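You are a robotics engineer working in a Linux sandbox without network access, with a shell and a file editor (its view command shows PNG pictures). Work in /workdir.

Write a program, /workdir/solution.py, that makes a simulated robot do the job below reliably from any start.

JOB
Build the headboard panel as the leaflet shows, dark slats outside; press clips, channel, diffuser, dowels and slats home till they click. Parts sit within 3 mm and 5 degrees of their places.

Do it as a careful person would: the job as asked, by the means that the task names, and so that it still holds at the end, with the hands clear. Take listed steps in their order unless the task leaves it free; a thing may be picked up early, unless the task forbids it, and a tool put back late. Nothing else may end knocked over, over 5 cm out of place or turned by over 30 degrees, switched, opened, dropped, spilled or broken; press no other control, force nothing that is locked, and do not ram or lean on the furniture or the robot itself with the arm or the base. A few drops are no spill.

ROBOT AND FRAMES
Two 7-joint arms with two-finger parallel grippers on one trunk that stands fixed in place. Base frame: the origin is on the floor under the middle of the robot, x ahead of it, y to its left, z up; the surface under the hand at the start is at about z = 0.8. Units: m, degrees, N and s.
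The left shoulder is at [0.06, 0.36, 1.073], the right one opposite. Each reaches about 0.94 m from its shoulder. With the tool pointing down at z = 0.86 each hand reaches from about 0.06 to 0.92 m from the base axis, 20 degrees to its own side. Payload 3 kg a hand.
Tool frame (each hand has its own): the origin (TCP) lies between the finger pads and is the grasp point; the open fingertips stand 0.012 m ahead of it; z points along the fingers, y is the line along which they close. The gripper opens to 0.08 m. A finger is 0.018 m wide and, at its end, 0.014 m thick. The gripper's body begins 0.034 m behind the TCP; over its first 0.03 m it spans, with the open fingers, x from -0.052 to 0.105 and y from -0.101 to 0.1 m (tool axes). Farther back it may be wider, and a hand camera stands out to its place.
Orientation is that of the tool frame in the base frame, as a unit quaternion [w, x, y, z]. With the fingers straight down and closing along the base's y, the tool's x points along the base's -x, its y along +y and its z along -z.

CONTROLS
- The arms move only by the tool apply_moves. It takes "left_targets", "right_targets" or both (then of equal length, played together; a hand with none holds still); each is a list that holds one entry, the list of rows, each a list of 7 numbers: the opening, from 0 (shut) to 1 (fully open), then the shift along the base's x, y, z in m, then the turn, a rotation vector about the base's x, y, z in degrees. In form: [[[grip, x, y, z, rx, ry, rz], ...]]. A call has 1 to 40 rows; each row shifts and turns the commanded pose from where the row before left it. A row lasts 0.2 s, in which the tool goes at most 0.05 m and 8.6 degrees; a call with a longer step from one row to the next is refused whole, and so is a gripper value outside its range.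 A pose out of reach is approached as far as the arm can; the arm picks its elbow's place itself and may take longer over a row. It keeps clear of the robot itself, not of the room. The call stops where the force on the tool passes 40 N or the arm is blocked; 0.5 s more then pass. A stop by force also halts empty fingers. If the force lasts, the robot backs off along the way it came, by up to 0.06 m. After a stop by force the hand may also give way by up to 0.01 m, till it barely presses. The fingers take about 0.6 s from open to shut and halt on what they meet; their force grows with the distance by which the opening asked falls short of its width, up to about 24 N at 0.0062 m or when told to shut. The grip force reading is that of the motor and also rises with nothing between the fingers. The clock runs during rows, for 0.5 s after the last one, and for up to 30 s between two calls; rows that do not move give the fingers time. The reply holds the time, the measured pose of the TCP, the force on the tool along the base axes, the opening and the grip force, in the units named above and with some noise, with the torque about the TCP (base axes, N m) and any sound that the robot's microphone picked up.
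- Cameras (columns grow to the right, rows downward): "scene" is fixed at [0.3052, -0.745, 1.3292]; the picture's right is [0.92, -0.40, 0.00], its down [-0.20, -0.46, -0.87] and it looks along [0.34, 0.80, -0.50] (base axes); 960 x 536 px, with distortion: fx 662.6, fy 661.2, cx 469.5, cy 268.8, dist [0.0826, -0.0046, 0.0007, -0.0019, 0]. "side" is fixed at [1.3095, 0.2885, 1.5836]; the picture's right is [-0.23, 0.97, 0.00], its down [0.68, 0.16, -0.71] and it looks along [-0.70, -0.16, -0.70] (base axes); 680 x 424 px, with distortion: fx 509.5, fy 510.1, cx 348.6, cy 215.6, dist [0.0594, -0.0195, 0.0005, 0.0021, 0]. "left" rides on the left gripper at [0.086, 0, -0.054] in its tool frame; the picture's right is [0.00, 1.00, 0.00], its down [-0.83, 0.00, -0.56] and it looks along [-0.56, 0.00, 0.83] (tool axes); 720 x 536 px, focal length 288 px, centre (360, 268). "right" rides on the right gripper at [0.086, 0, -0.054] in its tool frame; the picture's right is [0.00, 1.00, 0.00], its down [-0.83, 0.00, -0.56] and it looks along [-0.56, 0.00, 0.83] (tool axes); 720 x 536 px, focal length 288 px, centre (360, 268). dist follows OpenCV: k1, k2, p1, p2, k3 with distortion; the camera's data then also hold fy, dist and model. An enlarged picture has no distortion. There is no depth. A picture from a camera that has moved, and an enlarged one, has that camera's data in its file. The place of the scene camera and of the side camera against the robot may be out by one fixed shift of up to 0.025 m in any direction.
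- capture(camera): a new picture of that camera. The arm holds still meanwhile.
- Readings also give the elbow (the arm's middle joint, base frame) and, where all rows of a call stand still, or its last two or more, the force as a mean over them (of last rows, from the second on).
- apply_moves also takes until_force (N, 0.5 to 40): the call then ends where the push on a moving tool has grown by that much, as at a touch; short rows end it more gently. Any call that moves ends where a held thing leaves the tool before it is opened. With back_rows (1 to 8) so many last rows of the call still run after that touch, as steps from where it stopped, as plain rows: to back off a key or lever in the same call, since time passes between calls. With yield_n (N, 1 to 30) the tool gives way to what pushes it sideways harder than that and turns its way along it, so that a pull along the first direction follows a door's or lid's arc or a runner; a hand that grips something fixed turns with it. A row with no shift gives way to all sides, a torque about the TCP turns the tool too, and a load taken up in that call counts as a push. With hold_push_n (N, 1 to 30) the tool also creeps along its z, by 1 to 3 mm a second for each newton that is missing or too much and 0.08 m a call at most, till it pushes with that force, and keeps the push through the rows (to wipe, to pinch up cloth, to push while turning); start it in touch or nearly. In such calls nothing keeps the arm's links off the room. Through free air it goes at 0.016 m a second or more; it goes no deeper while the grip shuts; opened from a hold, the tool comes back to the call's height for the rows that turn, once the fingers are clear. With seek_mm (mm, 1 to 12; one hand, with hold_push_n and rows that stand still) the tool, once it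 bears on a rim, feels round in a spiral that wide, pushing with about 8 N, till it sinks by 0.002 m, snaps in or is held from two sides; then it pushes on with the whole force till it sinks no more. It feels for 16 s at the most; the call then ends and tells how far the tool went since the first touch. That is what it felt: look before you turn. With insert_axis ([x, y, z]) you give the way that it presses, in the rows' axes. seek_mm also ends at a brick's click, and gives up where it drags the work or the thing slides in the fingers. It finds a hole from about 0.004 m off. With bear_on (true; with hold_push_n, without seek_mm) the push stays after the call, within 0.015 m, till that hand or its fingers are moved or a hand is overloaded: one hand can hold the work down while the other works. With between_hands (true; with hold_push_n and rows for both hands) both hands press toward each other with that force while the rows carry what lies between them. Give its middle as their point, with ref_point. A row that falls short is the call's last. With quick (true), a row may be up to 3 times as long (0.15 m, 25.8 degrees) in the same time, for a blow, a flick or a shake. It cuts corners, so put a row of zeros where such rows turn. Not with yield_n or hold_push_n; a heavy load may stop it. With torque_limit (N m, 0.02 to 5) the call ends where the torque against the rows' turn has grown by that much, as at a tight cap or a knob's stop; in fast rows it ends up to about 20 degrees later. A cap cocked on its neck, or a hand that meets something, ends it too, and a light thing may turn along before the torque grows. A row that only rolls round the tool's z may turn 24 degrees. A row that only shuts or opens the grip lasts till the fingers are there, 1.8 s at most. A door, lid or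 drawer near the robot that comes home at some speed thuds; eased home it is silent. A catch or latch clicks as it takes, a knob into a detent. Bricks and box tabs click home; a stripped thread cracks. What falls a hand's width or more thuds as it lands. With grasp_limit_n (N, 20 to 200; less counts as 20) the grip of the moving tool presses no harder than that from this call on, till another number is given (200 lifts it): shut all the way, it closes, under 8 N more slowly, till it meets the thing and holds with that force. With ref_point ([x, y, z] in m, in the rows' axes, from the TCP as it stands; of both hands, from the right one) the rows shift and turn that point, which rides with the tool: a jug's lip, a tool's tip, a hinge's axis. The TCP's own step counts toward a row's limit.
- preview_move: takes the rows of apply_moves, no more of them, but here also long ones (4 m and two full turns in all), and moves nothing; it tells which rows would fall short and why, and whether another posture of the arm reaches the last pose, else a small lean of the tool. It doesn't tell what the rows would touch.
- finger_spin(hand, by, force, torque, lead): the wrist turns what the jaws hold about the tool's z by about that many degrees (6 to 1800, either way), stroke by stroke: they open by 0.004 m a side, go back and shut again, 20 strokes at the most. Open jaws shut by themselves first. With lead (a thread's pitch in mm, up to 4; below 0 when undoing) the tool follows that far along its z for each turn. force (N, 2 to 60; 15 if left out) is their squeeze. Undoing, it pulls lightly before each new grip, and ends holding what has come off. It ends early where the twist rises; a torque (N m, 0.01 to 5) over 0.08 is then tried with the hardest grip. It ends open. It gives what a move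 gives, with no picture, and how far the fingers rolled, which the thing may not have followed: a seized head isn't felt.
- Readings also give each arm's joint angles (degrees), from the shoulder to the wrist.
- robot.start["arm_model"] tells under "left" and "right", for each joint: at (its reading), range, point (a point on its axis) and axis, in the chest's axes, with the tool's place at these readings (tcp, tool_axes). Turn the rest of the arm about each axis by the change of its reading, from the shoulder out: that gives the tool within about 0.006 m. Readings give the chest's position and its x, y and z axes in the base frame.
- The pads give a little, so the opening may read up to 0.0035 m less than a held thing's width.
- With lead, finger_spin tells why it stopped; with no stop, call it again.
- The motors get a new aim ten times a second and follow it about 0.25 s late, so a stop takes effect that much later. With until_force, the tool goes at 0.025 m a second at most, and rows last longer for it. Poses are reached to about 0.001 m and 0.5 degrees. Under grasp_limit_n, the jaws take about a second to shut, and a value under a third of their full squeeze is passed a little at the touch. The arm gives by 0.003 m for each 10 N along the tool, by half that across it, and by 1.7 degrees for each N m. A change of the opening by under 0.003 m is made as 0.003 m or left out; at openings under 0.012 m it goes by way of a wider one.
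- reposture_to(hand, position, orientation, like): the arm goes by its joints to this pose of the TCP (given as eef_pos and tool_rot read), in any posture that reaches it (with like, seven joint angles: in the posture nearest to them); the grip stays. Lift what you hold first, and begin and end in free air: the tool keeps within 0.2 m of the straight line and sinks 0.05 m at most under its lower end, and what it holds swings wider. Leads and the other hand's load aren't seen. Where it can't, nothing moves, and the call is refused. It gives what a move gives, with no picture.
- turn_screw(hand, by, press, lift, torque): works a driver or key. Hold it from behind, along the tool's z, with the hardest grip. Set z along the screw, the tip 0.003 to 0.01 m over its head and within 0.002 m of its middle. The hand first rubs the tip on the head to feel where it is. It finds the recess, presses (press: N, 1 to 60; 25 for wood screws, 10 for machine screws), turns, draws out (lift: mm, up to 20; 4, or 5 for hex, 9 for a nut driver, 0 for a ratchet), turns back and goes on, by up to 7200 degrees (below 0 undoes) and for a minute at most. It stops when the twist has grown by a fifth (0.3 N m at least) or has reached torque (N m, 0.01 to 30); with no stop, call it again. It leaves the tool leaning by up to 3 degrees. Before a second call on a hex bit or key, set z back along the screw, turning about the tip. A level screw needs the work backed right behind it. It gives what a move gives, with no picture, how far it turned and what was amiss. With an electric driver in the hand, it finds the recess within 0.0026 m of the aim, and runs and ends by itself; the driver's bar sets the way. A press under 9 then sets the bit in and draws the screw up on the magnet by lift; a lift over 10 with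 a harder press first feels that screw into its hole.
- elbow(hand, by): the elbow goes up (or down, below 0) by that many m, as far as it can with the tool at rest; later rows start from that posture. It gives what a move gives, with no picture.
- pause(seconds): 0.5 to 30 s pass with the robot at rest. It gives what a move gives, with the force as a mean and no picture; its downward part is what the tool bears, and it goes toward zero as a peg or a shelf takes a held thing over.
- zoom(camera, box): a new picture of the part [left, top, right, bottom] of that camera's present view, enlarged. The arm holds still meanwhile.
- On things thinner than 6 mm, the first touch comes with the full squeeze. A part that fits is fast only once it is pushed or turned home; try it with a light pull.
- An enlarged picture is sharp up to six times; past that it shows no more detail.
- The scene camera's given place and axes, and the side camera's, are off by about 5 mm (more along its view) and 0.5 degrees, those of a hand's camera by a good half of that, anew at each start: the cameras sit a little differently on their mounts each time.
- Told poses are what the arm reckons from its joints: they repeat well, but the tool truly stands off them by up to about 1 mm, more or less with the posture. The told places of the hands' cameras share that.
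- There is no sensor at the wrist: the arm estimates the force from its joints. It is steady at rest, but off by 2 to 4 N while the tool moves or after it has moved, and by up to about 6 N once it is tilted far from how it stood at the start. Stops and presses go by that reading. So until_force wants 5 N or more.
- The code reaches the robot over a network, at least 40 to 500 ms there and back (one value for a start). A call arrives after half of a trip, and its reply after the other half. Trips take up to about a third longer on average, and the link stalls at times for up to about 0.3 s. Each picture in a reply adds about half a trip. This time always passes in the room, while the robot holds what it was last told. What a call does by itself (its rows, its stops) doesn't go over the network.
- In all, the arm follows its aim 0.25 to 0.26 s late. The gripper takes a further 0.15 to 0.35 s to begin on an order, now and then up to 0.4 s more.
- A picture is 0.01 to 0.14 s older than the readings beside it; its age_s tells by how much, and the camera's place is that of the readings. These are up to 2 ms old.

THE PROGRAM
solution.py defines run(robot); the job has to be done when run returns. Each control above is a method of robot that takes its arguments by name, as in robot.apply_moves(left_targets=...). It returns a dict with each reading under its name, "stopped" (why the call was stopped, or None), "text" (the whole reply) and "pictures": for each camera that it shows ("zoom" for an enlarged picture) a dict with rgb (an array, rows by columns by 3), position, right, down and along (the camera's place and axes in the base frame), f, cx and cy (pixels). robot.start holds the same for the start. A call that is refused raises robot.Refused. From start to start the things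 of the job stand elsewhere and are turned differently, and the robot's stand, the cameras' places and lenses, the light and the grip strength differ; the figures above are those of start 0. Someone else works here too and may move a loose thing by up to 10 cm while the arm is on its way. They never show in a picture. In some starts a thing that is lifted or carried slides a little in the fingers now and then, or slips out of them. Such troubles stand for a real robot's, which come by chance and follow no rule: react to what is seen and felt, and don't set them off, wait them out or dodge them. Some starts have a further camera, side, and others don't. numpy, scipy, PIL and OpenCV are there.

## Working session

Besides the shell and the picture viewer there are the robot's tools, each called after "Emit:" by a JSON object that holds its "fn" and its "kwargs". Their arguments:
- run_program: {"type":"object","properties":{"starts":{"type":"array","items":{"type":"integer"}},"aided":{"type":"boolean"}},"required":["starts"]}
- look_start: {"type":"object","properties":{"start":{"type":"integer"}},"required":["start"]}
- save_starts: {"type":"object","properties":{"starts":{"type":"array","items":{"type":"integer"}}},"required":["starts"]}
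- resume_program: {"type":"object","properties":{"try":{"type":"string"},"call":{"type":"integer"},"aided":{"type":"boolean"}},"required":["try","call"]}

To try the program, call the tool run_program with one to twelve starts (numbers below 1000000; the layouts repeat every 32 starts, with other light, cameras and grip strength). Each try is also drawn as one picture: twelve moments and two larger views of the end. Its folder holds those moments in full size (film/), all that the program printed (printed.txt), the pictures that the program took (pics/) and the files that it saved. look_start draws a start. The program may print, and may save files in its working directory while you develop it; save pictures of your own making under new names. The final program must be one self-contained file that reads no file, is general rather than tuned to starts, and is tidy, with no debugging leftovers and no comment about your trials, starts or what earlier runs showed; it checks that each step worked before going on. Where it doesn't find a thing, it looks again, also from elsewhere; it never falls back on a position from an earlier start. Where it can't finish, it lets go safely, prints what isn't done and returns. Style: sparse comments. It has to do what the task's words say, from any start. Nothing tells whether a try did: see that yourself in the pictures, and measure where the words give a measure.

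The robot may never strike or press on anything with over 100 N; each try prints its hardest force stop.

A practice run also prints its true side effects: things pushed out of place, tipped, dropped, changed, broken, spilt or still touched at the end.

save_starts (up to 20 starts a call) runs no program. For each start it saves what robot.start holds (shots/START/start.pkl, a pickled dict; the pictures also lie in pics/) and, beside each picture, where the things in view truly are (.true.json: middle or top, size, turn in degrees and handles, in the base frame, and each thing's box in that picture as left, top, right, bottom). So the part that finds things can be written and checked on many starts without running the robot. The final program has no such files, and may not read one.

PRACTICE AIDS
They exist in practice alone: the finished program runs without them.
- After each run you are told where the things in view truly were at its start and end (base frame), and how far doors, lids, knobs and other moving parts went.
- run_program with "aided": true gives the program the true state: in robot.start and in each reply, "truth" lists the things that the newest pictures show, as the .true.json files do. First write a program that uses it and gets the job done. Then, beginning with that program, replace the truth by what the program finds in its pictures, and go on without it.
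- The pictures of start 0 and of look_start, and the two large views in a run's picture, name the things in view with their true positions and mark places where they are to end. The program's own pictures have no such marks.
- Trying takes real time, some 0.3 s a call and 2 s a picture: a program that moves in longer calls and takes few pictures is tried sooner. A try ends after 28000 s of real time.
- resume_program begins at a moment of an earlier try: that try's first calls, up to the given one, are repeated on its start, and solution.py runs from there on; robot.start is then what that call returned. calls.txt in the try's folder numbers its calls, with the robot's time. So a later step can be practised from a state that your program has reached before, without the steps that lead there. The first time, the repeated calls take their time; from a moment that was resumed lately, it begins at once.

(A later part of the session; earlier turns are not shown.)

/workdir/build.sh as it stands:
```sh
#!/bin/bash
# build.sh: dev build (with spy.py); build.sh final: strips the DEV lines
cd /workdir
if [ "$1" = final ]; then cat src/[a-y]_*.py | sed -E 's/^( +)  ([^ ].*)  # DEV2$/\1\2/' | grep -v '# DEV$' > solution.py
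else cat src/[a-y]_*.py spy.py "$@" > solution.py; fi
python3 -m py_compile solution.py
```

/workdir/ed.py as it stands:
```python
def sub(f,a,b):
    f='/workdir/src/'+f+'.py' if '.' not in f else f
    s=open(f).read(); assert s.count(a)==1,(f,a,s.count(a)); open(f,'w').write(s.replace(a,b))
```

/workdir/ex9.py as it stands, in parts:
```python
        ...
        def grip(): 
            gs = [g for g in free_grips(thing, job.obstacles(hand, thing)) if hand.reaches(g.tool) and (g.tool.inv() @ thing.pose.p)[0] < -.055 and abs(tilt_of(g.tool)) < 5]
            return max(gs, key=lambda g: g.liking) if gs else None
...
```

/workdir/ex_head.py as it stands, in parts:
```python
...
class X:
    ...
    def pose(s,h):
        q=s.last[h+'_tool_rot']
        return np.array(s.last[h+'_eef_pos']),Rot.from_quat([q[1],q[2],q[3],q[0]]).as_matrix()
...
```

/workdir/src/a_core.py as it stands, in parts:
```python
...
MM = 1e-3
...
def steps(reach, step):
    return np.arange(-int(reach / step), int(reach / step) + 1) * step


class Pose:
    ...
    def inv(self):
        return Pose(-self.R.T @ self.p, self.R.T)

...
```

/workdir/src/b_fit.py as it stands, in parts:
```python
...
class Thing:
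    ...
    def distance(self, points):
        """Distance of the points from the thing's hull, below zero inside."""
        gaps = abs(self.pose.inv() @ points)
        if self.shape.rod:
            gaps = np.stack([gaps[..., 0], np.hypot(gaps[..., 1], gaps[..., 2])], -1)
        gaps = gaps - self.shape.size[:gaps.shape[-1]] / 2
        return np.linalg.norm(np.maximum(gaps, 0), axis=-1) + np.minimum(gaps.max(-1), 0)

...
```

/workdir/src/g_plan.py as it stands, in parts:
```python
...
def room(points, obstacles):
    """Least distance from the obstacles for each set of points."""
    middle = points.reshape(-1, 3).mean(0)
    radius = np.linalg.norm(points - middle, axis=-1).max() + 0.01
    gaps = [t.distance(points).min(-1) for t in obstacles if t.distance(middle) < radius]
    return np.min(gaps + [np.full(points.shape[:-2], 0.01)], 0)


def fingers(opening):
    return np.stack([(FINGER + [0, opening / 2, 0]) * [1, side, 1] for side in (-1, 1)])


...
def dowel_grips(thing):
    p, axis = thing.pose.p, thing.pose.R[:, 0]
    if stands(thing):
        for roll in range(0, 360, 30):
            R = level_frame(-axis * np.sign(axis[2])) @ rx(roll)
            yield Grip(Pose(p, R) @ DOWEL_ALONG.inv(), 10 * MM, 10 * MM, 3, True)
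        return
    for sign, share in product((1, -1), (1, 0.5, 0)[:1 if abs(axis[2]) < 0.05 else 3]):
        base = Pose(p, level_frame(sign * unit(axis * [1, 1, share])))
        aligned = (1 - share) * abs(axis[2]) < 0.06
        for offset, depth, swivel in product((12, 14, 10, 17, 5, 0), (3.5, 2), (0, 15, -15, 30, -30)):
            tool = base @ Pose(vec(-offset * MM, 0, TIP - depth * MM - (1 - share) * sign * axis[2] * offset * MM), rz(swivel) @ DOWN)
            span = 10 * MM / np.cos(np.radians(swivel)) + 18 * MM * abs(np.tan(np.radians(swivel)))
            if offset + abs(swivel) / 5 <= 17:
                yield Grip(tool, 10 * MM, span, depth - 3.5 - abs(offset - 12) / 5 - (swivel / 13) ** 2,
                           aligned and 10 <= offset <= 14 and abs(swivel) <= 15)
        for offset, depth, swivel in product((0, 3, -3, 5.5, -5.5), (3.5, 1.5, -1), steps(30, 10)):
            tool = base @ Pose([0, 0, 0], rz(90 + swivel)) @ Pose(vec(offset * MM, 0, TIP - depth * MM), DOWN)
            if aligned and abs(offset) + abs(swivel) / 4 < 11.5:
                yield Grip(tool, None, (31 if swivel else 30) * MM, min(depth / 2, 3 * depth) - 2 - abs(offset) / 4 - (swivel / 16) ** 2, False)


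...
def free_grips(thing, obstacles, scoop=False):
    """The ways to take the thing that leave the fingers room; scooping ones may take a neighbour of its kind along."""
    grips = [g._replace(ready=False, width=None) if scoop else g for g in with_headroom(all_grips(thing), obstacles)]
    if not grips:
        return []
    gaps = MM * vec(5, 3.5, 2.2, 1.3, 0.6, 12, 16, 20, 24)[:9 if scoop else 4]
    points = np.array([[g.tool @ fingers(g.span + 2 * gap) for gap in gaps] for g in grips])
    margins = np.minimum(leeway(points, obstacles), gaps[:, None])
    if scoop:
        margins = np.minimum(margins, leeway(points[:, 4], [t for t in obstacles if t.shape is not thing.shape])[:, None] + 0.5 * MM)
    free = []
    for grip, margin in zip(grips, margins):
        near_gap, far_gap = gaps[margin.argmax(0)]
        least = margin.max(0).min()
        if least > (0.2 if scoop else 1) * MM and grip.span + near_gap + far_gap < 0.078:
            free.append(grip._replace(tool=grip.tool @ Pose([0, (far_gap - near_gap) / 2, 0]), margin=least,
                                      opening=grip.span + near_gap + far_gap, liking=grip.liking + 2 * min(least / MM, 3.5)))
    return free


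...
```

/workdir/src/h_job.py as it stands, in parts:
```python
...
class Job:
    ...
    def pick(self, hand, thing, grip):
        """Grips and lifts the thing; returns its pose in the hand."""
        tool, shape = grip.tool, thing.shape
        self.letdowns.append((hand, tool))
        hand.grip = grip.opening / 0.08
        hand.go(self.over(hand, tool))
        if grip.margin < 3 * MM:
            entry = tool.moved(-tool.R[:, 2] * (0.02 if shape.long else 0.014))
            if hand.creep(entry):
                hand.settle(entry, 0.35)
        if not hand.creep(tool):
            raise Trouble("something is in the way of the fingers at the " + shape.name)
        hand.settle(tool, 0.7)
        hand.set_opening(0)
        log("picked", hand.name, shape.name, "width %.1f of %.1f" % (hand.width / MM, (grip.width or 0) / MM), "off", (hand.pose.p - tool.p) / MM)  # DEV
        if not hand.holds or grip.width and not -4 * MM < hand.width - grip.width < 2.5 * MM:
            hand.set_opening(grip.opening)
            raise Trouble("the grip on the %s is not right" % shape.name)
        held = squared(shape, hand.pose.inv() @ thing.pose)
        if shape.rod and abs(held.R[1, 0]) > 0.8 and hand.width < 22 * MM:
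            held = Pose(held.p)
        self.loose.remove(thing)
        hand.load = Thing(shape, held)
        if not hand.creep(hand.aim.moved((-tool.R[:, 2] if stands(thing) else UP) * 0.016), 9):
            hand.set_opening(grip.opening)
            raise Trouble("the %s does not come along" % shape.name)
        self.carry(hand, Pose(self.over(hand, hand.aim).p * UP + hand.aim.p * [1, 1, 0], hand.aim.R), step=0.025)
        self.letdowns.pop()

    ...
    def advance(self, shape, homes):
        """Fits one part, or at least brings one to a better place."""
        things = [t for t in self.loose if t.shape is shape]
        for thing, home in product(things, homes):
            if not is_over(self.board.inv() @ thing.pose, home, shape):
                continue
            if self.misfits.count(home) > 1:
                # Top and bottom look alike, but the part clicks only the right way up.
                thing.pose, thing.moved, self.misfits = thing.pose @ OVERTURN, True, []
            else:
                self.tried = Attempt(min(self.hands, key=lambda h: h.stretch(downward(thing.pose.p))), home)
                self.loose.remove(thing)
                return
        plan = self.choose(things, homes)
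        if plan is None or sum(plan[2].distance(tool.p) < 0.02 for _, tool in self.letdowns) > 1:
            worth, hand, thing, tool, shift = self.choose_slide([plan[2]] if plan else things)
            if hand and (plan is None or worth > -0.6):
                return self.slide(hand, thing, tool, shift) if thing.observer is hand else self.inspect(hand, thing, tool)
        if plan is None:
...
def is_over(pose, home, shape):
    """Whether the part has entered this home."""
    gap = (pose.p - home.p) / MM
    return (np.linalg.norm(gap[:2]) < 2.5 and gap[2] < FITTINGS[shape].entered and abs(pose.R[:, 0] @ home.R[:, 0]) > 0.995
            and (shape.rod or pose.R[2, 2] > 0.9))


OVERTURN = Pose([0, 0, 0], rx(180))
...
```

```bash
cd /workdir; cat src/e_find.py
```

```text
MAT, TABLE = -18 * MM, -27 * MM
AREA = vec(-0.2, -0.66), vec(0.28, 0.70)


def mat_tone(views, board):
    """Colour of the mat, which serves as the camera's grey card."""
    grid = level_grid((-0.14, -0.42), (0.13, 0.42), 5 * MM, MAT).reshape(-1, 3)
    points = board @ grid[abs(grid[:, 1]) > 0.15]
    rgb = np.concatenate([v.colours(v.project(points[in_sight(v, points)])[0]) for v in views])
    found = np.log(rgb + 4) @ TONES
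    return np.median(found[found[:, 1] < np.percentile(found[:, 1], 40)], 0)


def plan_view(views, grid, layers):
    """Mean over the pictures of what layers(view, pixels) gives on a level grid; steep views count most."""
    total, weights = np.zeros(grid.shape, np.float32), np.full(grid.shape[:2], 1e-3, np.float32)
    coarse = grid[::8, ::8]
    for view in views:
        seen = in_sight(view, coarse.reshape(-1, 3)).reshape(coarse.shape[:2])
        seen = ndi.binary_erosion(seen, border_value=1) * unit(view.camera.p - coarse)[..., 2] ** 6
        weight = np.kron(np.float32(seen), np.ones((8, 8), np.float32))[:len(grid), :grid.shape[1]]
        for box in ndi.find_objects(np.uint8(weight > 0)):
            total[box] += np.dstack(layers(view, view.project(grid[box])[0])) * weight[box][..., None]
            weights[box] += weight[box]
    return total / weights[..., None]


def outlines(maps, length, width, angles):
    """Places (row, column, angle) where a rectangle's edges and colour show, the best first."""
    rows, columns = np.nonzero(cv2.blur(maps[..., 2], (int(width),) * 2) > 0.25)
    if not len(rows):
        return []
    spots, found = np.c_[columns, rows].astype(float), []
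    half_length, half_width = int(round(length / 2)), int(round(width / 2))
    for angle in angles:
        c, s = np.cos(np.radians(angle)), np.sin(np.radians(angle))
        axes = np.array([[s, c], [c, -s]])
        low, high = (spots @ axes.T).min(0) - width, (spots @ axes.T).max(0) + width
        a, b, colour = cv2.split(cv2.warpAffine(maps, np.c_[axes, -low], tuple(np.int32(high - low))))
        lengthwise = a * np.float32(c * c - s * s) - b * np.float32(2 * c * s)
        sides = cv2.blur(lengthwise, (2 * half_length + 1, 1))
        ends = cv2.blur(-lengthwise, (1, 2 * half_width - 1))
        left, right = np.roll(sides, half_width, 0), np.roll(sides, -half_width, 0)
        score = np.minimum(left, right) + 0.3 * (left + right + np.roll(ends, half_length, 1) + np.roll(ends, -half_length, 1))
        score = (score + 0.5) * cv2.blur(colour, (2 * half_length - 1, 2 * half_width - 1))
        for v, u in np.argwhere((score == cv2.dilate(score, np.ones((2 * half_width + 1,) * 2))) & (score > 0.4)):
            found.append((score[v, u], *((vec(u, v) + low) @ axes)[::-1], angle))
    return sorted(found, reverse=True)


def colour_share(shape, pose, views, others, shade):
    pose, size = as_it_lies(shape, pose)
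    top = {DOWEL: 0, CLIP: -6 * MM}.get(shape, size[2] / 2)
    points = pose @ np.array([[x * size[0], y * size[1], top] for x in np.linspace(-.42, .42, 12) for y in (-.25, .25)])
    found = np.concatenate([view.likeness(shape, view.project(points[in_sight(view, points, others)])[0], shade)
                            for view in views])
    return found.sum() / (len(found) + 1)


def proposals(shape, views, board, base, others, roll=0):
    """Poses where the part may lie on this level, the likeliest first."""
    step, turn_step = (1.25 * MM, 15) if shape.rod else (2 * MM, 3)
    size = abs(rx(roll) @ shape.size)
    grid = board @ level_grid(AREA[0], AREA[1] - (0.07 * shape.rod, 0), step, base + size[2] * (0.6 if shape.rod else 1))
    maps = plan_view(views, grid, lambda v, uv: [*edge_field(v.colours(uv, 1), 0.15), v.likeness(shape, uv)])
    for thing in others:
        maps[..., 2][thing.covers(grid)] = 0
    poses = []
    for score, row, column, angle in outlines(maps, *size[:2] / step, range(0, 180, turn_step)):
        pose = board @ Pose([*(AREA[0] + step * vec(row, column)), base + size[2] / 2], rz(angle) @ rx(roll))
        if all(np.linalg.norm((pose.p - p.p) @ p.R / shape.size) > 0.4 or abs(wrap(pose.yaw - p.yaw, 180)) > 3 * turn_step
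               for p in poses):
            poses.append(pose)
        if len(poses) > 30:
            break
    return poses


def clip_proposals(views, board, base, others):
    """Small grey things with edges in all directions."""
    def layers(view, uv):
        a, b = edge_field(view.smooth(1), 0.15)
        return cv2.split(sample(np.dstack([a, b, np.hypot(a, b)]), uv) * view.likeness(CLIP, uv)[..., None].astype(np.float32))

    grid = board @ level_grid(AREA[0], (0.17, AREA[1][1]), 1.5 * MM, base + 8 * MM)
    maps = plan_view(views, grid, layers)
    for thing in others:
        maps[thing.covers(grid, 2 * MM)] = 0
    a, b, strength = cv2.split(cv2.GaussianBlur(maps, (0, 0), 5))
    return [Pose(p, board.R) for p in peaks(strength - np.hypot(a, b), grid, 0.25)]


def upright_proposals(views, board, base, others):
    """Places where the top of a standing dowel shows."""
    grid = board @ level_grid(*AREA, 1.5 * MM, base + DOWEL.size[0])
    colour = plan_view(views, grid, lambda view, uv: [view.likeness(DOWEL, uv, 0.2)] * 3)[..., 0]
    score = ndi.gaussian_filter(colour, 1.5) - ndi.gaussian_filter(colour, 4)
    for thing in others:
        score[thing.covers(grid, 2 * MM)] = 0
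    return [Pose(p - UP * DOWEL.size[0] / 2, ry(90)) for p in peaks(score, grid, 0.2)]


def near(things, pose, distance):
    return [t for t in things if t.covers(pose.p, distance) or t.shape.name == "table"]


def best_views(shape, pose, views, others, count=4):
    points = as_it_lies(shape, pose)[0] @ (shape.corners * [0.9, 0.5, 0] + UP * shape.size[2] * 0.3)
    worth = [in_sight(v, points, others).mean() * unit(v.camera.p - pose.p)[2] ** 2 for v in views]
    return [views[k] for k in np.argsort(worth)[::-1][:count] if worth[k] > 0.25 * max(worth)]


def scan(shape, poses, shifts, views, blur, others=(), count=1):
    """The best of all poses and shifts; at most one for each pose."""
    scores = np.array([support(shape, pose, views, blur, shifts, others) for pose in poses])
    return [poses[k].moved(shifts[scores[k].argmax()]) for k in np.argsort(-scores.max(1))[:count]]


def merit(shape, pose, views, others, blur, shade=0.3):
    return support(shape, pose, views, blur, others=others)[0] * min(colour_share(shape, pose, views, others, shade) / 0.65, 1)


def clip_poses(p):
    """A clip at this place in all the ways in which it may rest."""
    rests = [rz(yaw) @ R for R, span in ((rx(0), 180), (rx(180), 180), (ry(90), 360), (rx(90), 360)) for yaw in range(0, span, 15)]
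    return [Pose(p, R) for R in rests + [ry(tilt) @ R for tilt in (-55, -38, -20, 30) for R in rests[:12]]]


def floor_under(pose, things):
    return max(t.top for t in things if t.shape.name == "table" or t.covers(pose.p) and (
        t.shape.name in ("board", "mat") or t.shape.long and t.top < pose.p[2] - 2 * MM))


def best_fit(shape, fits, views, others, blur):
    """The fit that the pictures bear out best, with its merit; lying flat is preferred where it suits them too."""
    def trust(pose):
        if shape is CLIP and any(t.distance(pose @ (0.7 * shape.corners)).min() < 0 for t in others):
            return 0.7
        if shape.long and pose.R[2, 2] < 0.95:
            return 0.92 if as_it_lies(shape, pose)[0].R[2, 2] > 0.98 else 0.86
        return 1.0

    pose, worth = max(((p, merit(shape, p, views, others, blur) * trust(p)) for p in fits), key=lambda pair: pair[1])
    if shape.rod and worth < 0.7:
        upright = Pose([*pose.p[:2], floor_under(pose, others) + shape.size[0] / 2], ry(90))
        upright = scan(shape, [upright], MM * lattice(steps(21, 1.5), steps(21, 1.5), (0,)), views, 1.2 * MM, others)[0]
        upright = fit_pose(shape, upright, views, (2, 1, 0.6), (1, 3, 3, 0.01, 0.5, 0.5), others)[0]
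        if merit(shape, upright, views, others, blur) > worth:
            return upright, merit(shape, upright, views, others, blur)
    lying, size = as_it_lies(shape, pose)
    flat = Pose([*pose.p[:2], floor_under(pose, others) + size[2] / 2], rz(pose.yaw) @ lying.R.T @ pose.R)
    if abs(flat.p[2] - pose.p[2]) < 4 * MM and (abs(pose.R[2, 0]) < 0.2 if shape.rod else lying.R[2, 2] > 0.96):
        flat = fit_pose(shape, flat, views, (2, 1, 0.6), (3, 3, 0.03, 0.01, 0.01, 3), others)[0]
        flat_worth = merit(shape, flat, views, others, blur) * trust(flat)
        if flat_worth > worth - 0.04:
            return flat, max(worth, flat_worth)
    if shape.rod and abs(pose.R[2, 0]) < 0.7:
        ends = (pose @ Pose([x, 0, 0]) for x in (-13 * MM, 13 * MM))
        pose = pose.moved(UP * np.clip(max(floor_under(end, others) + 4.5 * MM - end.p[2] for end in ends), 0, 3 * MM))
    return pose, worth


def which_way_up(shape, pose, views, others, blur):
    """The best fit of a long part that may have rolled over, or may lean on something."""
    lying, size = as_it_lies(shape, pose)
    fits, span = [pose], 180 if shape.reversible else 360
    for roll in range(0, span, 90):
        rolled = Pose(pose.p + UP * (abs(rx(roll) @ shape.size)[2] - size[2]) / 2, lying.R @ rx(roll))
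        rolled = scan(shape, [rolled], MM * lattice(steps(2, 1), steps(5, 0.5), (0,)) @ lying.R.T, views, 1.2 * blur, others)[0]
        fits.append(fit_pose(shape, rolled, views, (1.2, 0.6), (3, 3, 0.03, 0.01, 0.01, 3), others)[0])
    base = level_frame(pose.R[:, 0])
    leaning = [Pose(pose.p, base @ rx(roll)) for roll in range(-60, span - 60, 15) if 20 < roll % 90 < 70]
    for guess in scan(shape, leaning, MM * lattice((0,), steps(9, 1.5), steps(12, 1.5)) @ base.T, views, MM, others, 3):
        fits.append(fit_pose(shape, guess, views, (2.5, 1.2, 0.8), (5, 4, 4, 3, 3, 2), others)[0])
    return best_fit(shape, fits, views, others, blur)


def refine(shape, pose, views, others):
    """The pose fitted to the survey's pictures, and how well they bear it out."""
    others = near(others, pose, shape.size[0] / 2 + 0.03)
    views = best_views(shape, pose, views, others)
    if len(views) < 2:
        return pose, 0.0
    if shape is CLIP:
        tries = scan(CLIP, clip_poses(pose.p), MM * lattice(steps(12, 2), steps(12, 2), (-9, -4.5, 0)), views, 1.2 * MM, count=7)
    else:
        turns = lattice(steps(10, 5), steps(28, 14)) if shape.rod else lattice(steps(1.2, 1.2), (0,))
        tries = [Pose(pose.p, rz(yaw) @ pose.R @ ry(pitch)) for yaw, pitch in turns]
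        shifts = MM * lattice(steps(6, 2), steps(3, 1.5), steps(6, 2)) @ as_it_lies(shape, pose)[0].R.T
        tries = scan(shape, tries, shifts, views, 1.5 * MM, others, 1 + 2 * shape.rod)
    slack = {DOWEL: (5, 5, 5, 0.01, 15, 10), CLIP: (3, 3, 3, 8, 8, 8)}.get(shape, (5, 5, 5, 4, 4, 3))
    pose, worth = best_fit(shape, [fit_pose(shape, p, views, (3, 1.5, 1), slack, others)[0] for p in tries], views, others, MM)
    return which_way_up(shape, pose, views, others, MM) if shape.long and pose.R[2, 2] < 0.9 and worth > 0.25 else (pose, worth)


def refine_close(shape, pose, views, others):
    """The pose fitted to close pictures, and how well they bear it out."""
    slack = {DOWEL: (5, 5, 5, 0.01, 15, 10), CLIP: (3, 3, 3, 8, 8, 8)}.get(shape, (5, 5, 5, 8, 4, 3))
    turns = lattice((0,), steps(32, 8)) if shape.rod else lattice(steps(8, 8), steps(1, 1) * (8 if shape is CLIP else 1))
    axes = as_it_lies(shape, pose)[0].R
    tries = [Pose(pose.p, axes @ rx(roll) @ rz(yaw) @ axes.T @ pose.R) for roll, yaw in turns]
    tries = [pose] + scan(shape, tries, MM * lattice(steps(8, 1.3), steps(6, 1.3), steps(6, 1.3)) @ axes.T, views, MM, others, 2)
    if shape is CLIP:
        tries += scan(CLIP, clip_poses(pose.p), MM * lattice(steps(12, 1.5), steps(12, 1.5), steps(4, 2)), views, 1.2 * MM, count=8)
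    fits = [fit_pose(shape, p, views, (2.5, 1.2, 0.6), slack, others)[0] for p in tries]
    pose, worth = best_fit(shape, fits, views, others, 0.4 * MM)
    return which_way_up(shape, pose, views, others, 0.4 * MM) if shape.long else (pose, worth)


def refine_held(shape, held, view):
    """The part's pose between the pads, where it may have slid or pivoted, and how well the picture bears it out."""
    shifts = MM * lattice(steps(45 if shape.long else 9, 1), (0,), steps(8, 1)) @ view.tool.R.T
    pivots = [view.tool @ Pose([0, 0, 0], ry(angle)) @ held for angle in (steps(12, 1.5) if shape.long else steps(24, 6))]
    slack = (3, 0.5, 3, 0.01, 4, 0.5) if shape.rod else (3, 0.5, 2, 0.7, 3, 0.5)
    tries = [view.tool @ held] + scan(shape, pivots, shifts, [view], 0.7 * MM, count=2)
    if shape.rod:
        tries += scan(shape, pivots, shifts / 3, [view], 0.7 * MM, count=2)
    fits = [fit_pose(shape, p, [view], (1.5, 0.8, 0.5), slack) for p in tries]
    merits = [quality ** 2 if shape.rod else support(shape, p, [view], 0.35 * MM)[0] for p, quality in fits]
    doubts = [0.03 * (k > 0) + np.linalg.norm((p.p - tries[0].p) @ view.tool.R * (20 if shape.rod else vec(1, 0, 12)))
              for k, (p, _) in enumerate(fits)]
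    best = np.argmax(np.subtract(merits, doubts))
    return view.tool.inv() @ fits[best][0], merits[best]


def refine_placed(shape, home, view, others):
    """The pose of a part that should be in its home, and how well the picture bears it out."""
    shifts = MM * lattice(steps(6 if shape is BAR else 1, 1), (0,), np.arange(0, 10))
    slack = (4, 0.5, 0.5, 0.01, 2, 2) if shape.rod else (2 if shape.long else 0.5, 0.5, 4, 1, 2, 0.5)
    tries = [home] + scan(shape, [home], shifts, [view], 0.5 * MM, others)
    fits = [fit_pose(shape, p, [view], (1.5, 0.8), slack, others)[0] for p in tries]
    merits = [merit(shape, p, [view], others, 0.4 * MM, 1.2) for p in fits]
    best = np.argmax(merits + vec(0.03, 0))
    return fits[best], merits[best]


def is_jig(shape, pose, others):
    """Whether a block of the jig, which has a dowel's size and colour, may have been taken for one."""
    return shape.rod and any(t.shape.name == "jig" and t.covers(pose.p, 2 * MM) for t in others)


def find_loose(views, board, fixed, wanted, earlier=(), mirages=(), upset=None):
    """The loose things in the survey's pictures, so many of each shape as are wanted; known mirages rank last.

    What is missing or may have been upset is also sought on its side, or on top of other things.
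    """
    things = []
    for shape in (RACK, RAIL, PALE, DARK, BAR, DIFFUSER, DOWEL, CHANNEL, CLIP):
        found = []
        usual = [(base, min(base, MAT) if shape.rod else base, 0) for base in (MAT, TABLE, 0.0, 0.02)]
        odd = [(base, base, 90) for base in (MAT, 0.0, TABLE)] if shape.long else [(z, z, 0) for z in MM * vec(-8, 2, 20, 29)]
        for k, (base, floor, roll) in enumerate(usual + odd):
            if sum(worth > (0.72 if k < len(usual) or shape is upset else 0) for _, worth in found) >= wanted[shape]:
                break
            above = [t for t in fixed + things if t.top > board.p[2] + floor + 3 * MM
                     and t.shape.name not in ("mat", "board" if base >= 0 else "")]
            guesses = (clip_proposals(views, board, base, above) if shape is CLIP
                       else proposals(shape, views, board, base, above, roll))[:wanted[shape] + 4]
            if shape is DOWEL:
                guesses += upright_proposals(views, board, base, above)[:wanted[shape] + 2]
            if shape is DOWEL and base == MAT:
                guesses += [t.pose @ Pose([x, 0, 10 * MM], ry(90)) for t in things if t.shape is RACK for x in RACK.holes[:, 0]]
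            for guess in [t.pose for t in earlier if t.shape is shape and not k] + guesses:
                if sum(worth > 0.78 for _, worth in found) < wanted[shape]:
                    pose, worth = refine(shape, guess, views, fixed + things)
                    doubt = 0.15 * any(t.shape is shape and np.linalg.norm(t.pose.p - pose.p) < 0.012 for t in mirages)
                    doubt += 0.05 * (abs(pose.R[2, 0]) > 0.85) + 0.15 * is_jig(shape, pose, fixed)
                    found = distinct(shape, found + [(pose, max(worth - doubt, min(worth, 0.64 - doubt / 20)))], fixed + things)
        things += [Thing(shape, pose, worth) for pose, worth in found[:wanted[shape]]]
    return things


def distinct(shape, found, others):
    """The good finds, without those that share their room with a better one."""
    kept = []
    for pose, worth in sorted(found, key=lambda pair: -pair[1]):
        core = pose @ (np.linspace(-0.4, 0.4, 9)[:, None] * vec(shape.size[0], 0, 0))
        rivals = [t for t in others if t.shape is not RACK or abs(pose.R[2, 0]) < 0.9] + [Thing(shape, p) for p, _ in kept]
        afloat = shape.rod and min(t.distance(core).min() for t in others) > 10 * MM
        if worth > 0.62 and not afloat and all(np.mean(t.distance(core) < 2 * MM) < 0.35 for t in rivals):
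            kept.append((pose, worth))
    return kept


def fixtures():
    """The board with its pins and studs, the jig's corners, the mat and the table."""
    boxes = [("board", 0, 0, -9, 240, 250, 18), ("mat", -5, 0, -22.5, 290, 850, 9), ("table", 400, 0, -77, 1200, 2400, 100)]
    for x, y in lattice((-1, 1), (-1, 1)):
        boxes += [("jig", 111 * x, 131 * y, -15, 40, 10, 6), ("jig", 126 * x, 111 * y, -15, 10, 30, 6),
                  ("pin", 108 * x, 78 * y, 8, 6, 6, 16)]
    boxes += [("stud", x, 0, 2, 6, 6, 4) for x in (-55, 55)]
    return [Thing(Shape(name, box[3:]), Pose(MM * vec(*box[:3]))) for name, *box in boxes]
```

```bash
cd /workdir; cat src/a_core.py; cat rv.py; cat ed.py
```

```text
"""Assembles the headboard panel: rails, clips, channel, diode bar, diffuser, dowels, slats."""
from collections import namedtuple
from itertools import compress, product

import cv2
import numpy as np
from scipy import ndimage as ndi
from scipy.optimize import least_squares
from scipy.spatial.transform import Rotation

cv2.setNumThreads(1)

MM = 1e-3
UP = np.array([0.0, 0.0, 1.0])
DOWN = np.diag([-1.0, 1.0, -1.0])
TIP = 12.4 * MM
LENS = np.array([0.086, 0.0, -0.054])
LENS_AXES = np.array([[0, 1, 0], [-0.82682, 0, -0.56246], [-0.56246, 0, 0.82682]]).T
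WIDTH, HEIGHT = 720, 536
# From the logarithms of red, green and blue to brightness, warmth and yellowness.
TONES = np.float32([[0, 1, -0.5], [1, 0, 1], [0, -1, -0.5]])


class Trouble(Exception):
    pass


def vec(*values):
    return np.array(values, float)


def unit(v):
    return v / np.maximum(np.linalg.norm(v, axis=-1, keepdims=True), 1e-12)


def turn(rotvec):
    return Rotation.from_rotvec(rotvec, degrees=True).as_matrix()


def rotvec(R):
    return Rotation.from_matrix(R).as_rotvec(degrees=True)


def rx(angle):
    return turn([angle, 0, 0])


def ry(angle):
    return turn([0, angle, 0])


def rz(angle):
    return turn([0, 0, angle])


def wrap(angle, period=360.0):
    return (angle + period / 2) % period - period / 2


def heading(v):
    return np.degrees(np.arctan2(v[1], v[0]))


def lattice(*ranges):
    return np.stack(np.meshgrid(*ranges), -1).reshape(-1, len(ranges))


def steps(reach, step):
    return np.arange(-int(reach / step), int(reach / step) + 1) * step


class Pose:
    def __init__(self, p, R=np.eye(3)):
        self.p, self.R = np.array(p, float), np.array(R, float)

    def __matmul__(self, other):
        if isinstance(other, Pose):
            return Pose(self.p + self.R @ other.p, self.R @ other.R)
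        return np.asarray(other) @ self.R.T + self.p

    def inv(self):
        return Pose(-self.R.T @ self.p, self.R.T)

    def moved(self, shift):
        return Pose(self.p + shift, self.R)

    @property
    def yaw(self):
        return heading(self.R[:, 0])


def downward(p, yaw=0.0, tilt=0.0):
    """Tool pose with the fingers down; a positive tilt lifts the camera."""
    return Pose(p, rz(yaw) @ ry(tilt) @ DOWN)


class View:
    """A hand camera's picture together with the pose of that hand."""

    def __init__(self, picture, tool, hand):
        self.rgb = picture["rgb"]
        self.f, self.centre = picture["f"], vec(picture["cx"], picture["cy"]) - 0.5
        self.tool, self.opening, self.neutral = tool, hand.width, hand.neutral
        self.camera = tool @ hand.mount
        self.cache = {}

    def project(self, points):
        q = (points - self.camera.p) @ self.camera.R
        depth = np.maximum(q[..., 2], 1e-3)
        return self.centre + self.f * q[..., :2] / depth[..., None], depth

    def inside(self, uv, margin=2):
        return ((uv > margin) & (uv < vec(WIDTH, HEIGHT) - 1 - margin)).all(-1)

    def ray(self, uv):
        d = (np.asarray(uv, float) - self.centre) / self.f
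        return np.concatenate([d, np.ones_like(d[..., :1])], -1) @ self.camera.R.T

    def on_level(self, uv, z):
        d = self.ray(uv)
        return self.camera.p + d * (z - self.camera.p[2]) / d[..., 2:]

    def smooth(self, sigma):
        return cv2.GaussianBlur(self.rgb.astype(np.float32), (0, 0), sigma)

    def colours(self, uv, sigma=0.7):
        """The blurred picture's colours at these pixels."""
        key = round(max(float(sigma), 0.6), 1)
        if key not in self.cache:
            self.cache[key] = np.uint16(self.smooth(key) * 256)
        return sample(self.cache[key], uv) / np.float32(256)

    def likeness(self, shape, uv, shade=0.0):
        """How well the colours at these pixels suit the part, from 0 to 1, allowing for shade and burnt-out channels."""
        rgb = self.colours(uv)
        gaps = np.log(rgb + 4) - np.float32(self.neutral + shape.tone) @ np.linalg.inv(TONES)
        gaps = np.where(rgb > 247, gaps.max(-1, keepdims=True), gaps) @ TONES
        gaps[..., 0] -= np.clip(gaps[..., 0], -shade, min(shade, 0.2))
        return np.exp(-0.1 * ((gaps / shape.spread) ** 2).sum(-1) ** 1.5)

    def strokes(self, radius):
        """Edge strength (up to 255) in eight directions, spread over the radius in pixels."""
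        key = ("strokes", int(max(round(radius), 1)))
        if key not in self.cache:
            sigma = max(key[1] / 3, 1)
            a, b = edge_field(self.smooth(sigma), 0.1 / sigma ** 0.5)
            kernel = cv2.getStructuringElement(cv2.MORPH_ELLIPSE, (2 * key[1] + 1,) * 2)
            layers = (np.maximum(a * np.cos(t) + b * np.sin(t), 0) ** 3 / (a * a + b * b + 1e-6)
                      for t in np.arange(8, dtype=np.float32) * np.float32(np.pi / 4))
            self.cache[key] = np.array([cv2.GaussianBlur(cv2.dilate(np.uint8(m * 255 + 0.5), kernel), (0, 0), key[1] / 2) for m in layers])
        return self.cache[key]


def edge_field(rgb, faint):
    """Cosine and sine of twice the edges' direction, scaled by their strength (at most 1)."""
    root = np.sqrt(rgb + 4)
    du, dv = (cv2.Sobel(root, -1, *order, scale=1 / 8) for order in ((1, 0), (0, 1)))
    ones = np.ones(3, np.float32)
    a, b = (du * du - dv * dv) @ ones, 2 * (du * dv) @ ones
    scale = np.hypot(a, b) + faint ** 2
    return a / scale, b / scale


def sample(image, uv):
    flat = uv.reshape(-1, 2).astype(np.float32)
    count = len(flat)
    flat = np.resize(flat, (count // 1024 + 1, 1024, 2))
    out = cv2.remap(image, flat, None, cv2.INTER_LINEAR, borderMode=cv2.BORDER_REPLICATE)
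    return out.reshape((-1,) + image.shape[2:])[:count].reshape(uv.shape[:-1] + image.shape[2:])


def peaks(score, grid, least):
    """The grid's points where the score has a peak, the highest first."""
    tops = (score == ndi.maximum_filter(score, 15)) & (score > least)
    return grid[tops][np.argsort(-score[tops])]


def level_grid(low, high, step, z):
    xs, ys = np.arange(low[0], high[0], step), np.arange(low[1], high[1], step)
    return np.stack([*np.meshgrid(xs, ys, indexing="ij"), np.full((len(xs), len(ys)), z)], -1)


from dev import *
from PIL import Image
def rundir(r):
    return r if '/' in r else sorted(glob.glob('/workdir/runs/*'+r))[-1]
def metas(r):
    out=[]
    with open(rundir(r)+'/views.pkl','rb') as f:
        while True:
            try: out.append(pickle.load(f))
            except EOFError: break
    fs=sorted((f for f in glob.glob(rundir(r)+'/pics/*.png') if not os.path.basename(f).startswith('000_')),key=lambda f:int(os.path.basename(f).split('_')[0]))
    for d,f in zip(out[::-1],fs[::-1]): d['file']=f
    return out
def getview(r,d,off=0):
    d=dict(d); d['rgb']=np.array(Image.open(d['file']).convert('RGB'))
    v=unpack(d); v.neutral=d['neutral']; v.call=d['call']
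    v.board=None if d['board'] is None else Pose(*d['board'])
    v.load=None if d['load'] is None else Thing(NAMES[d['load'][0]],Pose(*d['load'][1:]))
    return v
def views(r,a,b=None,off=0):
    return [getview(r,d,off) for d in metas(r) if a<=d['call']<=(b or a)]
def save(ims,cols=2,name='m.png',w=720):
    ims=[cv2.resize(i,(w,int(w*ims[0].shape[0]/ims[0].shape[1])),interpolation=cv2.INTER_AREA) for i in ims]
    while len(ims)%cols: ims.append(ims[0]*0)
    Image.fromarray(np.vstack([np.hstack(ims[i:i+cols]) for i in range(0,len(ims),cols)])).save('/workdir/'+name)
def logpose(r,call,word='inspect'):
    line=[l for l in open(rundir(r)+'/log.txt') if l.startswith('%4d %s'%(call,word))][0]
    p=vec(*map(float,line.split('[')[1].split(']')[0].split()))*MM; yaw=float(line.split('yaw')[1].split()[0]); rv_=[float(x) for x in line.split('[')[2].split(']')[0].split()]
    return Pose(p,rz(yaw)@turn(rv_+[0]))
class FakeRobot:
    Refused=KeyError
    def __init__(s): s.start=pickle.load(open('/workdir/shots/2/start.pkl','rb'))
def offjob(r,call):
    job=Job(FakeRobot()); load_state(job,rundir(r)+'/state_%04d.pkl'%call)
    for h in job.hands: h.pose=h.aim
    return job
def openhomes(job,shape):
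    return [h for s,hs in STEPS if s is shape for h in hs if not any(np.allclose(t.pose.p,h.p) for t in job.placed)]
def sub(f,a,b):
    f='/workdir/src/'+f+'.py' if '.' not in f else f
    s=open(f).read(); assert s.count(a)==1,(f,a,s.count(a)); open(f,'w').write(s.replace(a,b))
```

```bash
cd /workdir; cat > t.py <<'EOF'
from ed import sub
sub('g_plan', "product((0, 3, -3, 5.5, -5.5), (3.5, 1.5, -1), steps(30, 10))", "product((0, 3, -3, 5.5, -5.5, 7, -7), (3.5, 1.5, -1), steps(30, 10))")
sub('g_plan', """[:, None] + 0.5 * MM)
    free = []
""", """[:, None] + 0.5 * MM)
    elif thing.shape.rod:
        shut = np.array([g.tool @ fingers((g.width or g.span) - 4 * MM) for g in grips])
        margins[room(shut, [t for t in obstacles if t.shape is thing.shape]).min(1) < 0.8 * MM] = -1
    free = []
""")
sub('h_job', """        self.loose.remove(thing)
        hand.load = Thing(shape, held)
""", """        self.loose.remove(thing)
        self.stale |= not grip.width and any(t.shape is shape and t.distance(thing.pose.p) < 0.012 for t in self.loose)
        hand.load = Thing(shape, held)
""")
sub('h_job', """            if not is_over(self.board.inv() @ thing.pose, home, shape):
                continue
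            if self.misfits.count(home) > 1:
                # Top and bottom look alike, but the part clicks only the right way up.
                thing.pose, thing.moved, self.misfits = thing.pose @ OVERTURN, True, []
            else:
                self.tried""", """            pose = self.board.inv() @ thing.pose
            if self.misfits.count(home) > 1 and np.linalg.norm((pose.p - home.p)[:2]) < 0.012 and pose.R[2, 2] > 0.85:
                # Top and bottom look alike, but the part clicks only the right way up.
                thing.pose, thing.moved, self.misfits = thing.pose @ OVERTURN, True, []
            elif is_over(pose, home, shape):
                self.tried""")
sub('e_find', '("mat", -5, 0, -22.5, 290, 850, 9)', '("mat", -5, 0, -22.5, 290, 862, 9)')
EOF
python3 t.py; ./build.sh; cat dev.py | head -60; cat src/b_fit.py | sed -n 1,110p
```

```text
import pickle,glob,json,sys
import numpy as np
src=''.join(open(f).read() for f in sorted(glob.glob('/workdir/src/[a-y]_*.py')))
src+=open('/workdir/spy.py').read()
exec(compile(src,'/workdir/solution.py','exec'),globals())
log=print
from montage import montage
np.set_printoptions(precision=2,suppress=True,linewidth=170)
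class H0:
    def __init__(s,w,m,n=0): s.width=w; s.mount=m; s.neutral=n
def unpack(d,mount=None):
    v=View(d,Pose(d['tp'],d['tR']),H0(d['op'],mount or (Pose(d['mp'],d['mR']) if 'mp' in d else Pose(LENS,LENS_AXES)))); v.d=d; return v
def truth(s):
    T={}
    for f in glob.glob(f'/workdir/shots/{s}/pics/*.true.json'):
        for t in json.load(open(f))['things']: T[(t['name'],tuple(t['centre']))]=t
    return list(T.values())
def overlay(v,items,r=1):
    im=v.rgb.copy()
    for sh,p in items:
        P,T=visible_edges(sh,p,v)
        for u in v.project(P)[0]: cv2.circle(im,(int(round(u[0]*4)),int(round(u[1]*4))),r*4+2,(255,0,255),-1,cv2.LINE_AA,2)
    return im
def told_view(png,mount,w=.08):
    from PIL import Image
    j=json.load(open(png[:-3]+'json')); j['rgb']=np.array(Image.open(png).convert('RGB'))
    R=Rotation.from_matrix(np.array([j['right'],j['down'],j['along']]).T@LENS_AXES.T).as_matrix()
    return View(j,Pose(j['position']-R@LENS,R),H0(w,mount))
def show(p): return '%s yaw %.1f rv %s'%(np.round(p.p*1e3,1),p.yaw,np.round(rotvec(rz(-p.yaw)@p.R)[:2],1))
def blocked(points, eye, middles, halves):
    """Whether the line of sight from each point to the eye passes through one of the boxes."""
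    if not len(middles):
        return np.zeros(len(points), bool)
    d = (eye - points)[:, None]
    d = np.where(abs(d) < 1e-9, 1e-9, d)
    a, b = (middles - halves - points[:, None]) / d, (middles + halves - points[:, None]) / d
    enter, leave = np.minimum(a, b).max(-1), np.maximum(a, b).min(-1)
    return ((enter < leave) & (leave > 0) & (enter < 1)).any(1)


def behind_fingers(view, points, margin=0.3 * MM):
    w = view.opening / 2 / MM
    boxes = MM * np.array([box for s in (-1, 1) for box in (
        (0, s * (w + 7), 2, 9, 6.6, 8), (0, s * (w + 12), -10, 9.5, 6, 4), (0, s * (w + 18), -26, 11, 10, 12))]
                          + [(0, 0, -70, 14, 101, 36)])
    local = view.tool.inv()
    return blocked(local @ points, local @ view.camera.p, boxes[:, :3], boxes[:, 3:] + margin)


class Shape:
    """Edge model in mm, x along the part: boxes with rounded edges, holes along z, or a rod."""

    def __init__(self, name, size, boxes=None, bevel=0.3, holes=(), rod=False, tone=(0, 0, 0), spread=(.3, .13, .04)):
        self.name, self.size, self.rod = name, MM * vec(*size), rod
        self.long, self.reversible = size[0] > 100, boxes is None
        self.tone, self.spread = np.float32(tone), np.float32(spread)
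        boxes = np.reshape([(0, 0, 0, *size, bevel)] if boxes is None else boxes, (-1, 7)) * MM
        self.middles, self.halves, self.bevels = boxes[:, :3], boxes[:, 3:6] / 2, boxes[:, 6]
        self.holes = np.reshape(holes, (-1, 5)) * MM
        self.corners = np.array([[x, y, z] for x in (-.5, .5) for y in (-.5, .5) for z in (-.5, .5)]) * self.size
        rows = []
        for middle, half, radius in zip(self.middles, self.halves, self.bevels):
            for along, a, b in (np.roll(np.eye(3), -k, 0) for k in range(3)):
                reach = half @ along - radius
                count = int(np.clip(np.sqrt(abs(reach) / MM) * 3, 0, 30))
                for t in (np.arange(count) + 0.5) / count * 2 - 1:
                    for u, v in ((a, b), (a, -b), (-a, b), (-a, -b)):
                        core = middle + along * t * reach + (u + v) * (half - radius)
                        rows.append([*core, *along, *u, *v, radius])
        self.rows = np.reshape(rows, (-1, 13))

    def edges(self, eye):
        """Points and directions of the edges seen from the eye, in the part's frame."""
        if self.rod:
            return self.rod_edges(eye)
        core, along, u, v, radius = np.split(self.rows, [3, 6, 9, 12], 1)
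        fu, fv = ((eye - core) * u).sum(1, keepdims=True), ((eye - core) * v).sum(1, keepdims=True)
        crease = (fu > 0) & (fv > 0)
        normal = unit(np.where(crease, u + v, abs(fv) * u + abs(fu) * v))
        keep = (((fu > 0) | (fv > 0)) & ~(crease & (radius > 1.5 * MM)))[:, 0]
        points, along = (core + radius * normal)[keep], along[keep]
        outside = points + 0.3 * MM * normal[keep]
        for x, y, radius, low, high in self.holes:
            ring, tangent = circle(20)
            ring = vec(x, y, high if eye[2] > 0 else low) + radius * ring
            points, along = np.r_[points, ring], np.r_[along, tangent]
            outside = np.r_[outside, ring + 0.3 * MM * np.sign(eye[2]) * UP]
        seen = ~blocked(outside, eye, self.middles, self.halves - 0.3 * self.bevels[:, None])
        return points[seen], along[seen]

    def rod_edges(self, eye):
        half, radius, chamfer = self.size[0] / 2, self.size[1] / 2, self.bevels[0]
        across = vec(0, eye[1], eye[2])
        cosine = min(radius / np.linalg.norm(across), 1.0)
        toward = unit(across)
        aside = np.cross([1, 0, 0], toward) * np.sqrt(1 - cosine ** 2)
        xs = np.linspace(-1, 1, 12)[:, None] * vec(half - 2 * chamfer, 0, 0)
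        points = [xs + radius * (cosine * toward + s * aside) for s in (-1, 1)]
        along = [np.tile(vec(1, 0, 0), (24, 1))]
        ring, tangent = (np.roll(a, 1, 1) for a in circle(24))
        for s in (-1, 1):
            for x, r, flat in ((half, radius - chamfer, True), (half - chamfer, radius, False)):
                rim = vec(s * x, 0, 0) + r * ring
                sight = unit(eye - rim)
                end, side = s * sight[:, 0], (sight * ring).sum(1)
                seen = (end + side > 0) & (end < 0) if flat else (end + side > 0) != (side > 0)
                seen |= flat & (end > 0)
                points.append(rim[seen])
                along.append(tangent[seen])
        return np.concatenate(points), np.concatenate(along)


def as_it_lies(shape, pose):
    """The frame and size of a part, a long one's turned about its length so that z is up."""
    quarter = rx(-90 * round(np.degrees(np.arctan2(*pose.R[2, 1:])) / 90) * shape.long)
    return Pose(pose.p, pose.R @ quarter), abs(shape.size @ quarter)


def circle(count):
    a = np.linspace(0, 2 * np.pi, count, endpoint=False)
    return np.stack([np.cos(a), np.sin(a), 0 * a], -1), np.stack([-np.sin(a), np.cos(a), 0 * a], -1)


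def seek_edges(view, points, along, reach):
    """For each model point the nearest strong edge across it: its pixel, normal and weight."""
    uv, depth = view.project(points)
    tangent = unit(view.project(points + 0.1 * MM * along)[0] - uv)
    normal = tangent[:, ::-1] * [1, -1]
    scale = view.f / depth
    span = np.maximum(reach * scale, 2.5)
    steps = np.linspace(-1, 1, 21)
    sigma = max(np.median(span) / 8, 0.8)
    line = uv[:, None] + normal[:, None] * (span[:, None] * steps)[..., None]
    blur = 2 ** (round(2 * np.log2(sigma)) / 2)
    colour = sum(view.colours(line + tangent[:, None] * k * 1.5 * sigma, blur) for k in (-1, 0, 1)) / 3 + 4
    colour = colour ** 1.5 / (3 * colour.mean(1, keepdims=True))
    slope = np.linalg.norm(np.gradient(colour, axis=1), axis=-1) * (10 * sigma / span)[:, None]
    peak = (slope[:, 1:-1] >= slope[:, :-2]) & (slope[:, 1:-1] >= slope[:, 2:])
    k = 1 + (peak * slope[:, 1:-1] * np.exp(-1.5 * steps[1:-1] ** 2)).argmax(1)
```

```bash
cd /workdir; ls runs | tail -12; ls runs/032_start232 | head -40; tail -30 runs/032_start232/log.txt | cut -c1-250
```

```text
031_start196
031_start200
031_start201
031_start205
031_start206
031_start207
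032_start225
032_start227
032_start228
032_start232
032_start237
032_start239
calls.txt
film
film.png
log.txt
pics
printed.txt
solution.py
state_0074.pkl
state_0102.pkl
state_0129.pkl
state_0162.pkl
state_0192.pkl
state_0221.pkl
state_0249.pkl
state_0254.pkl
state_0289.pkl
state_0381.pkl
state_0425.pkl
state_0529.pkl
state_0567.pkl
state_0592.pkl
state_0655.pkl
state_0697.pkl
state_0744.pkl
state_0794.pkl
state_0847.pkl
state_0899.pkl
state_0921.pkl
state_0978.pkl
state_0996.pkl
state_1037.pkl
state_1052.pkl
state_1093.pkl
state_1109.pkl
state_1162.pkl
state_1178.pkl
state_1220.pkl
state_1235.pkl
state_1276.pkl
state_1299.pkl
1923 survey [('rack', -114, 280, -13, 0.96), ('pale slat', 2, 49, 17, 0.86), ('dark slat', 36, 189, -9, 0.94), ('dark slat', 36, 320, -9, 0.88), ('dowel', -127, 106, 0, 0.63), ('dowel', -127, -109, -3, 0.63)]
1923 --- advance dark slat 2 cpu 420
1927 inspect left dark slat [ 35.5 190.   -8.8] yaw 0.0 rv [-0.  0.] moved 0.8 worth 0.92 last 0.91
1927 plan left dark slat direct score 12.0 margin 5.0 opening 40.0 [ 35.5 190.    1.6] yaw 0.0 rv [-0.  0.]
1931 picked left dark slat width 29.2 of 30.0 off [ 0.5  0.4 -0.1]
1935 held left dark slat [ 0.5 -0.  10.3] -> [ 0. -0. 11.] turn [-0.1 -0.2 -0.2] worth 0.89
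1935 board left  [-0.5 -0.  -0.2] yaw -0.07 q 0.66
1938    hover [-0.   0.1 25.3] F [-2.2  2.6  2.9] w 29.2 snaps 11 
1939    touch [-0.1  0.5  0.7] F [-1.2  2.   5.4] w 29.2 snaps 11 stopped in row 14 (left hand): the force on the tool changed
1940    push 14 [-0.1 -0.   0.5] F [-2.1  1.  14.4] w 29.2 snaps 11 
1941    push 20 [-0.   0.4 -0.7] F [-2.9  2.4 19.2] w 29.2 snaps 12 
1947 board left  [ 2.2 -2.2  0.1] yaw -0.16 q 0.33
1947 board left FAR [13.5 17.4  0.1] yaw 7.18 q 0.34
1947 placed dark slat gaps [ 0.   0.9 -0.8  0.  -0.2 -0.7] worth 0.85 felt True
1947 --- advance dark slat 1 cpu 422
1952 inspect left dark slat [ 35.6 319.9  -9. ] yaw 0.0 rv [-0.  0.] moved 0.2 worth 0.92 last 0.92
1952 plan left dark slat direct score 12.0 margin 5.0 opening 40.0 [ 35.6 319.9   1.4] yaw 0.0 rv [-0.  0.]
1955 picked left dark slat width 29.2 of 30.0 off [-0.1 -0.4  0.4]
1959 held left dark slat [-0.1  0.  10.8] -> [-0.2  0.  11.2] turn [-0.  -0.3  0.2] worth 0.88
1959 board left  [ 0.6 -2.   0.1] yaw 0.23 q 0.34
1959 board left FAR [-1.8 -2.9 -0. ] yaw 4.51 q 0.24
1961 held left dark slat [-0.2  0.  11.2] -> [-0.2 -0.1 11.2] turn [ 0.  -0.   0.1] worth 0.87
1961 board left  [ 0.8 -0.3 -0.2] yaw -0.05 q 0.57
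1969    hover [-0.5  0.2 24.8] F [-2.7 -0.1  3.3] w 29.2 snaps 12 
1970    touch [-0.3  0.3  1.1] F [-1.4  2.2  5.2] w 29.2 snaps 12 stopped in row 14 (left hand): the force on the tool changed
1971    push 14 [-0.4  0.5  0.8] F [-1.2  2.6 13.5] w 29.2 snaps 12 
1972    push 20 [-0.6  0.4 -0.2] F [-2.5  3.1 19.4] w 29.2 snaps 13 
1978 board left  [2.7 0.3 0.1] yaw 0.21 q 0.33
1978 board left FAR [18.3 -2.  -0.2] yaw 4.65 q 0.33
1978 placed dark slat gaps [-0.5  0.4 -0.3 -0.5  0.2 -0.3] worth 0.88 felt True
```

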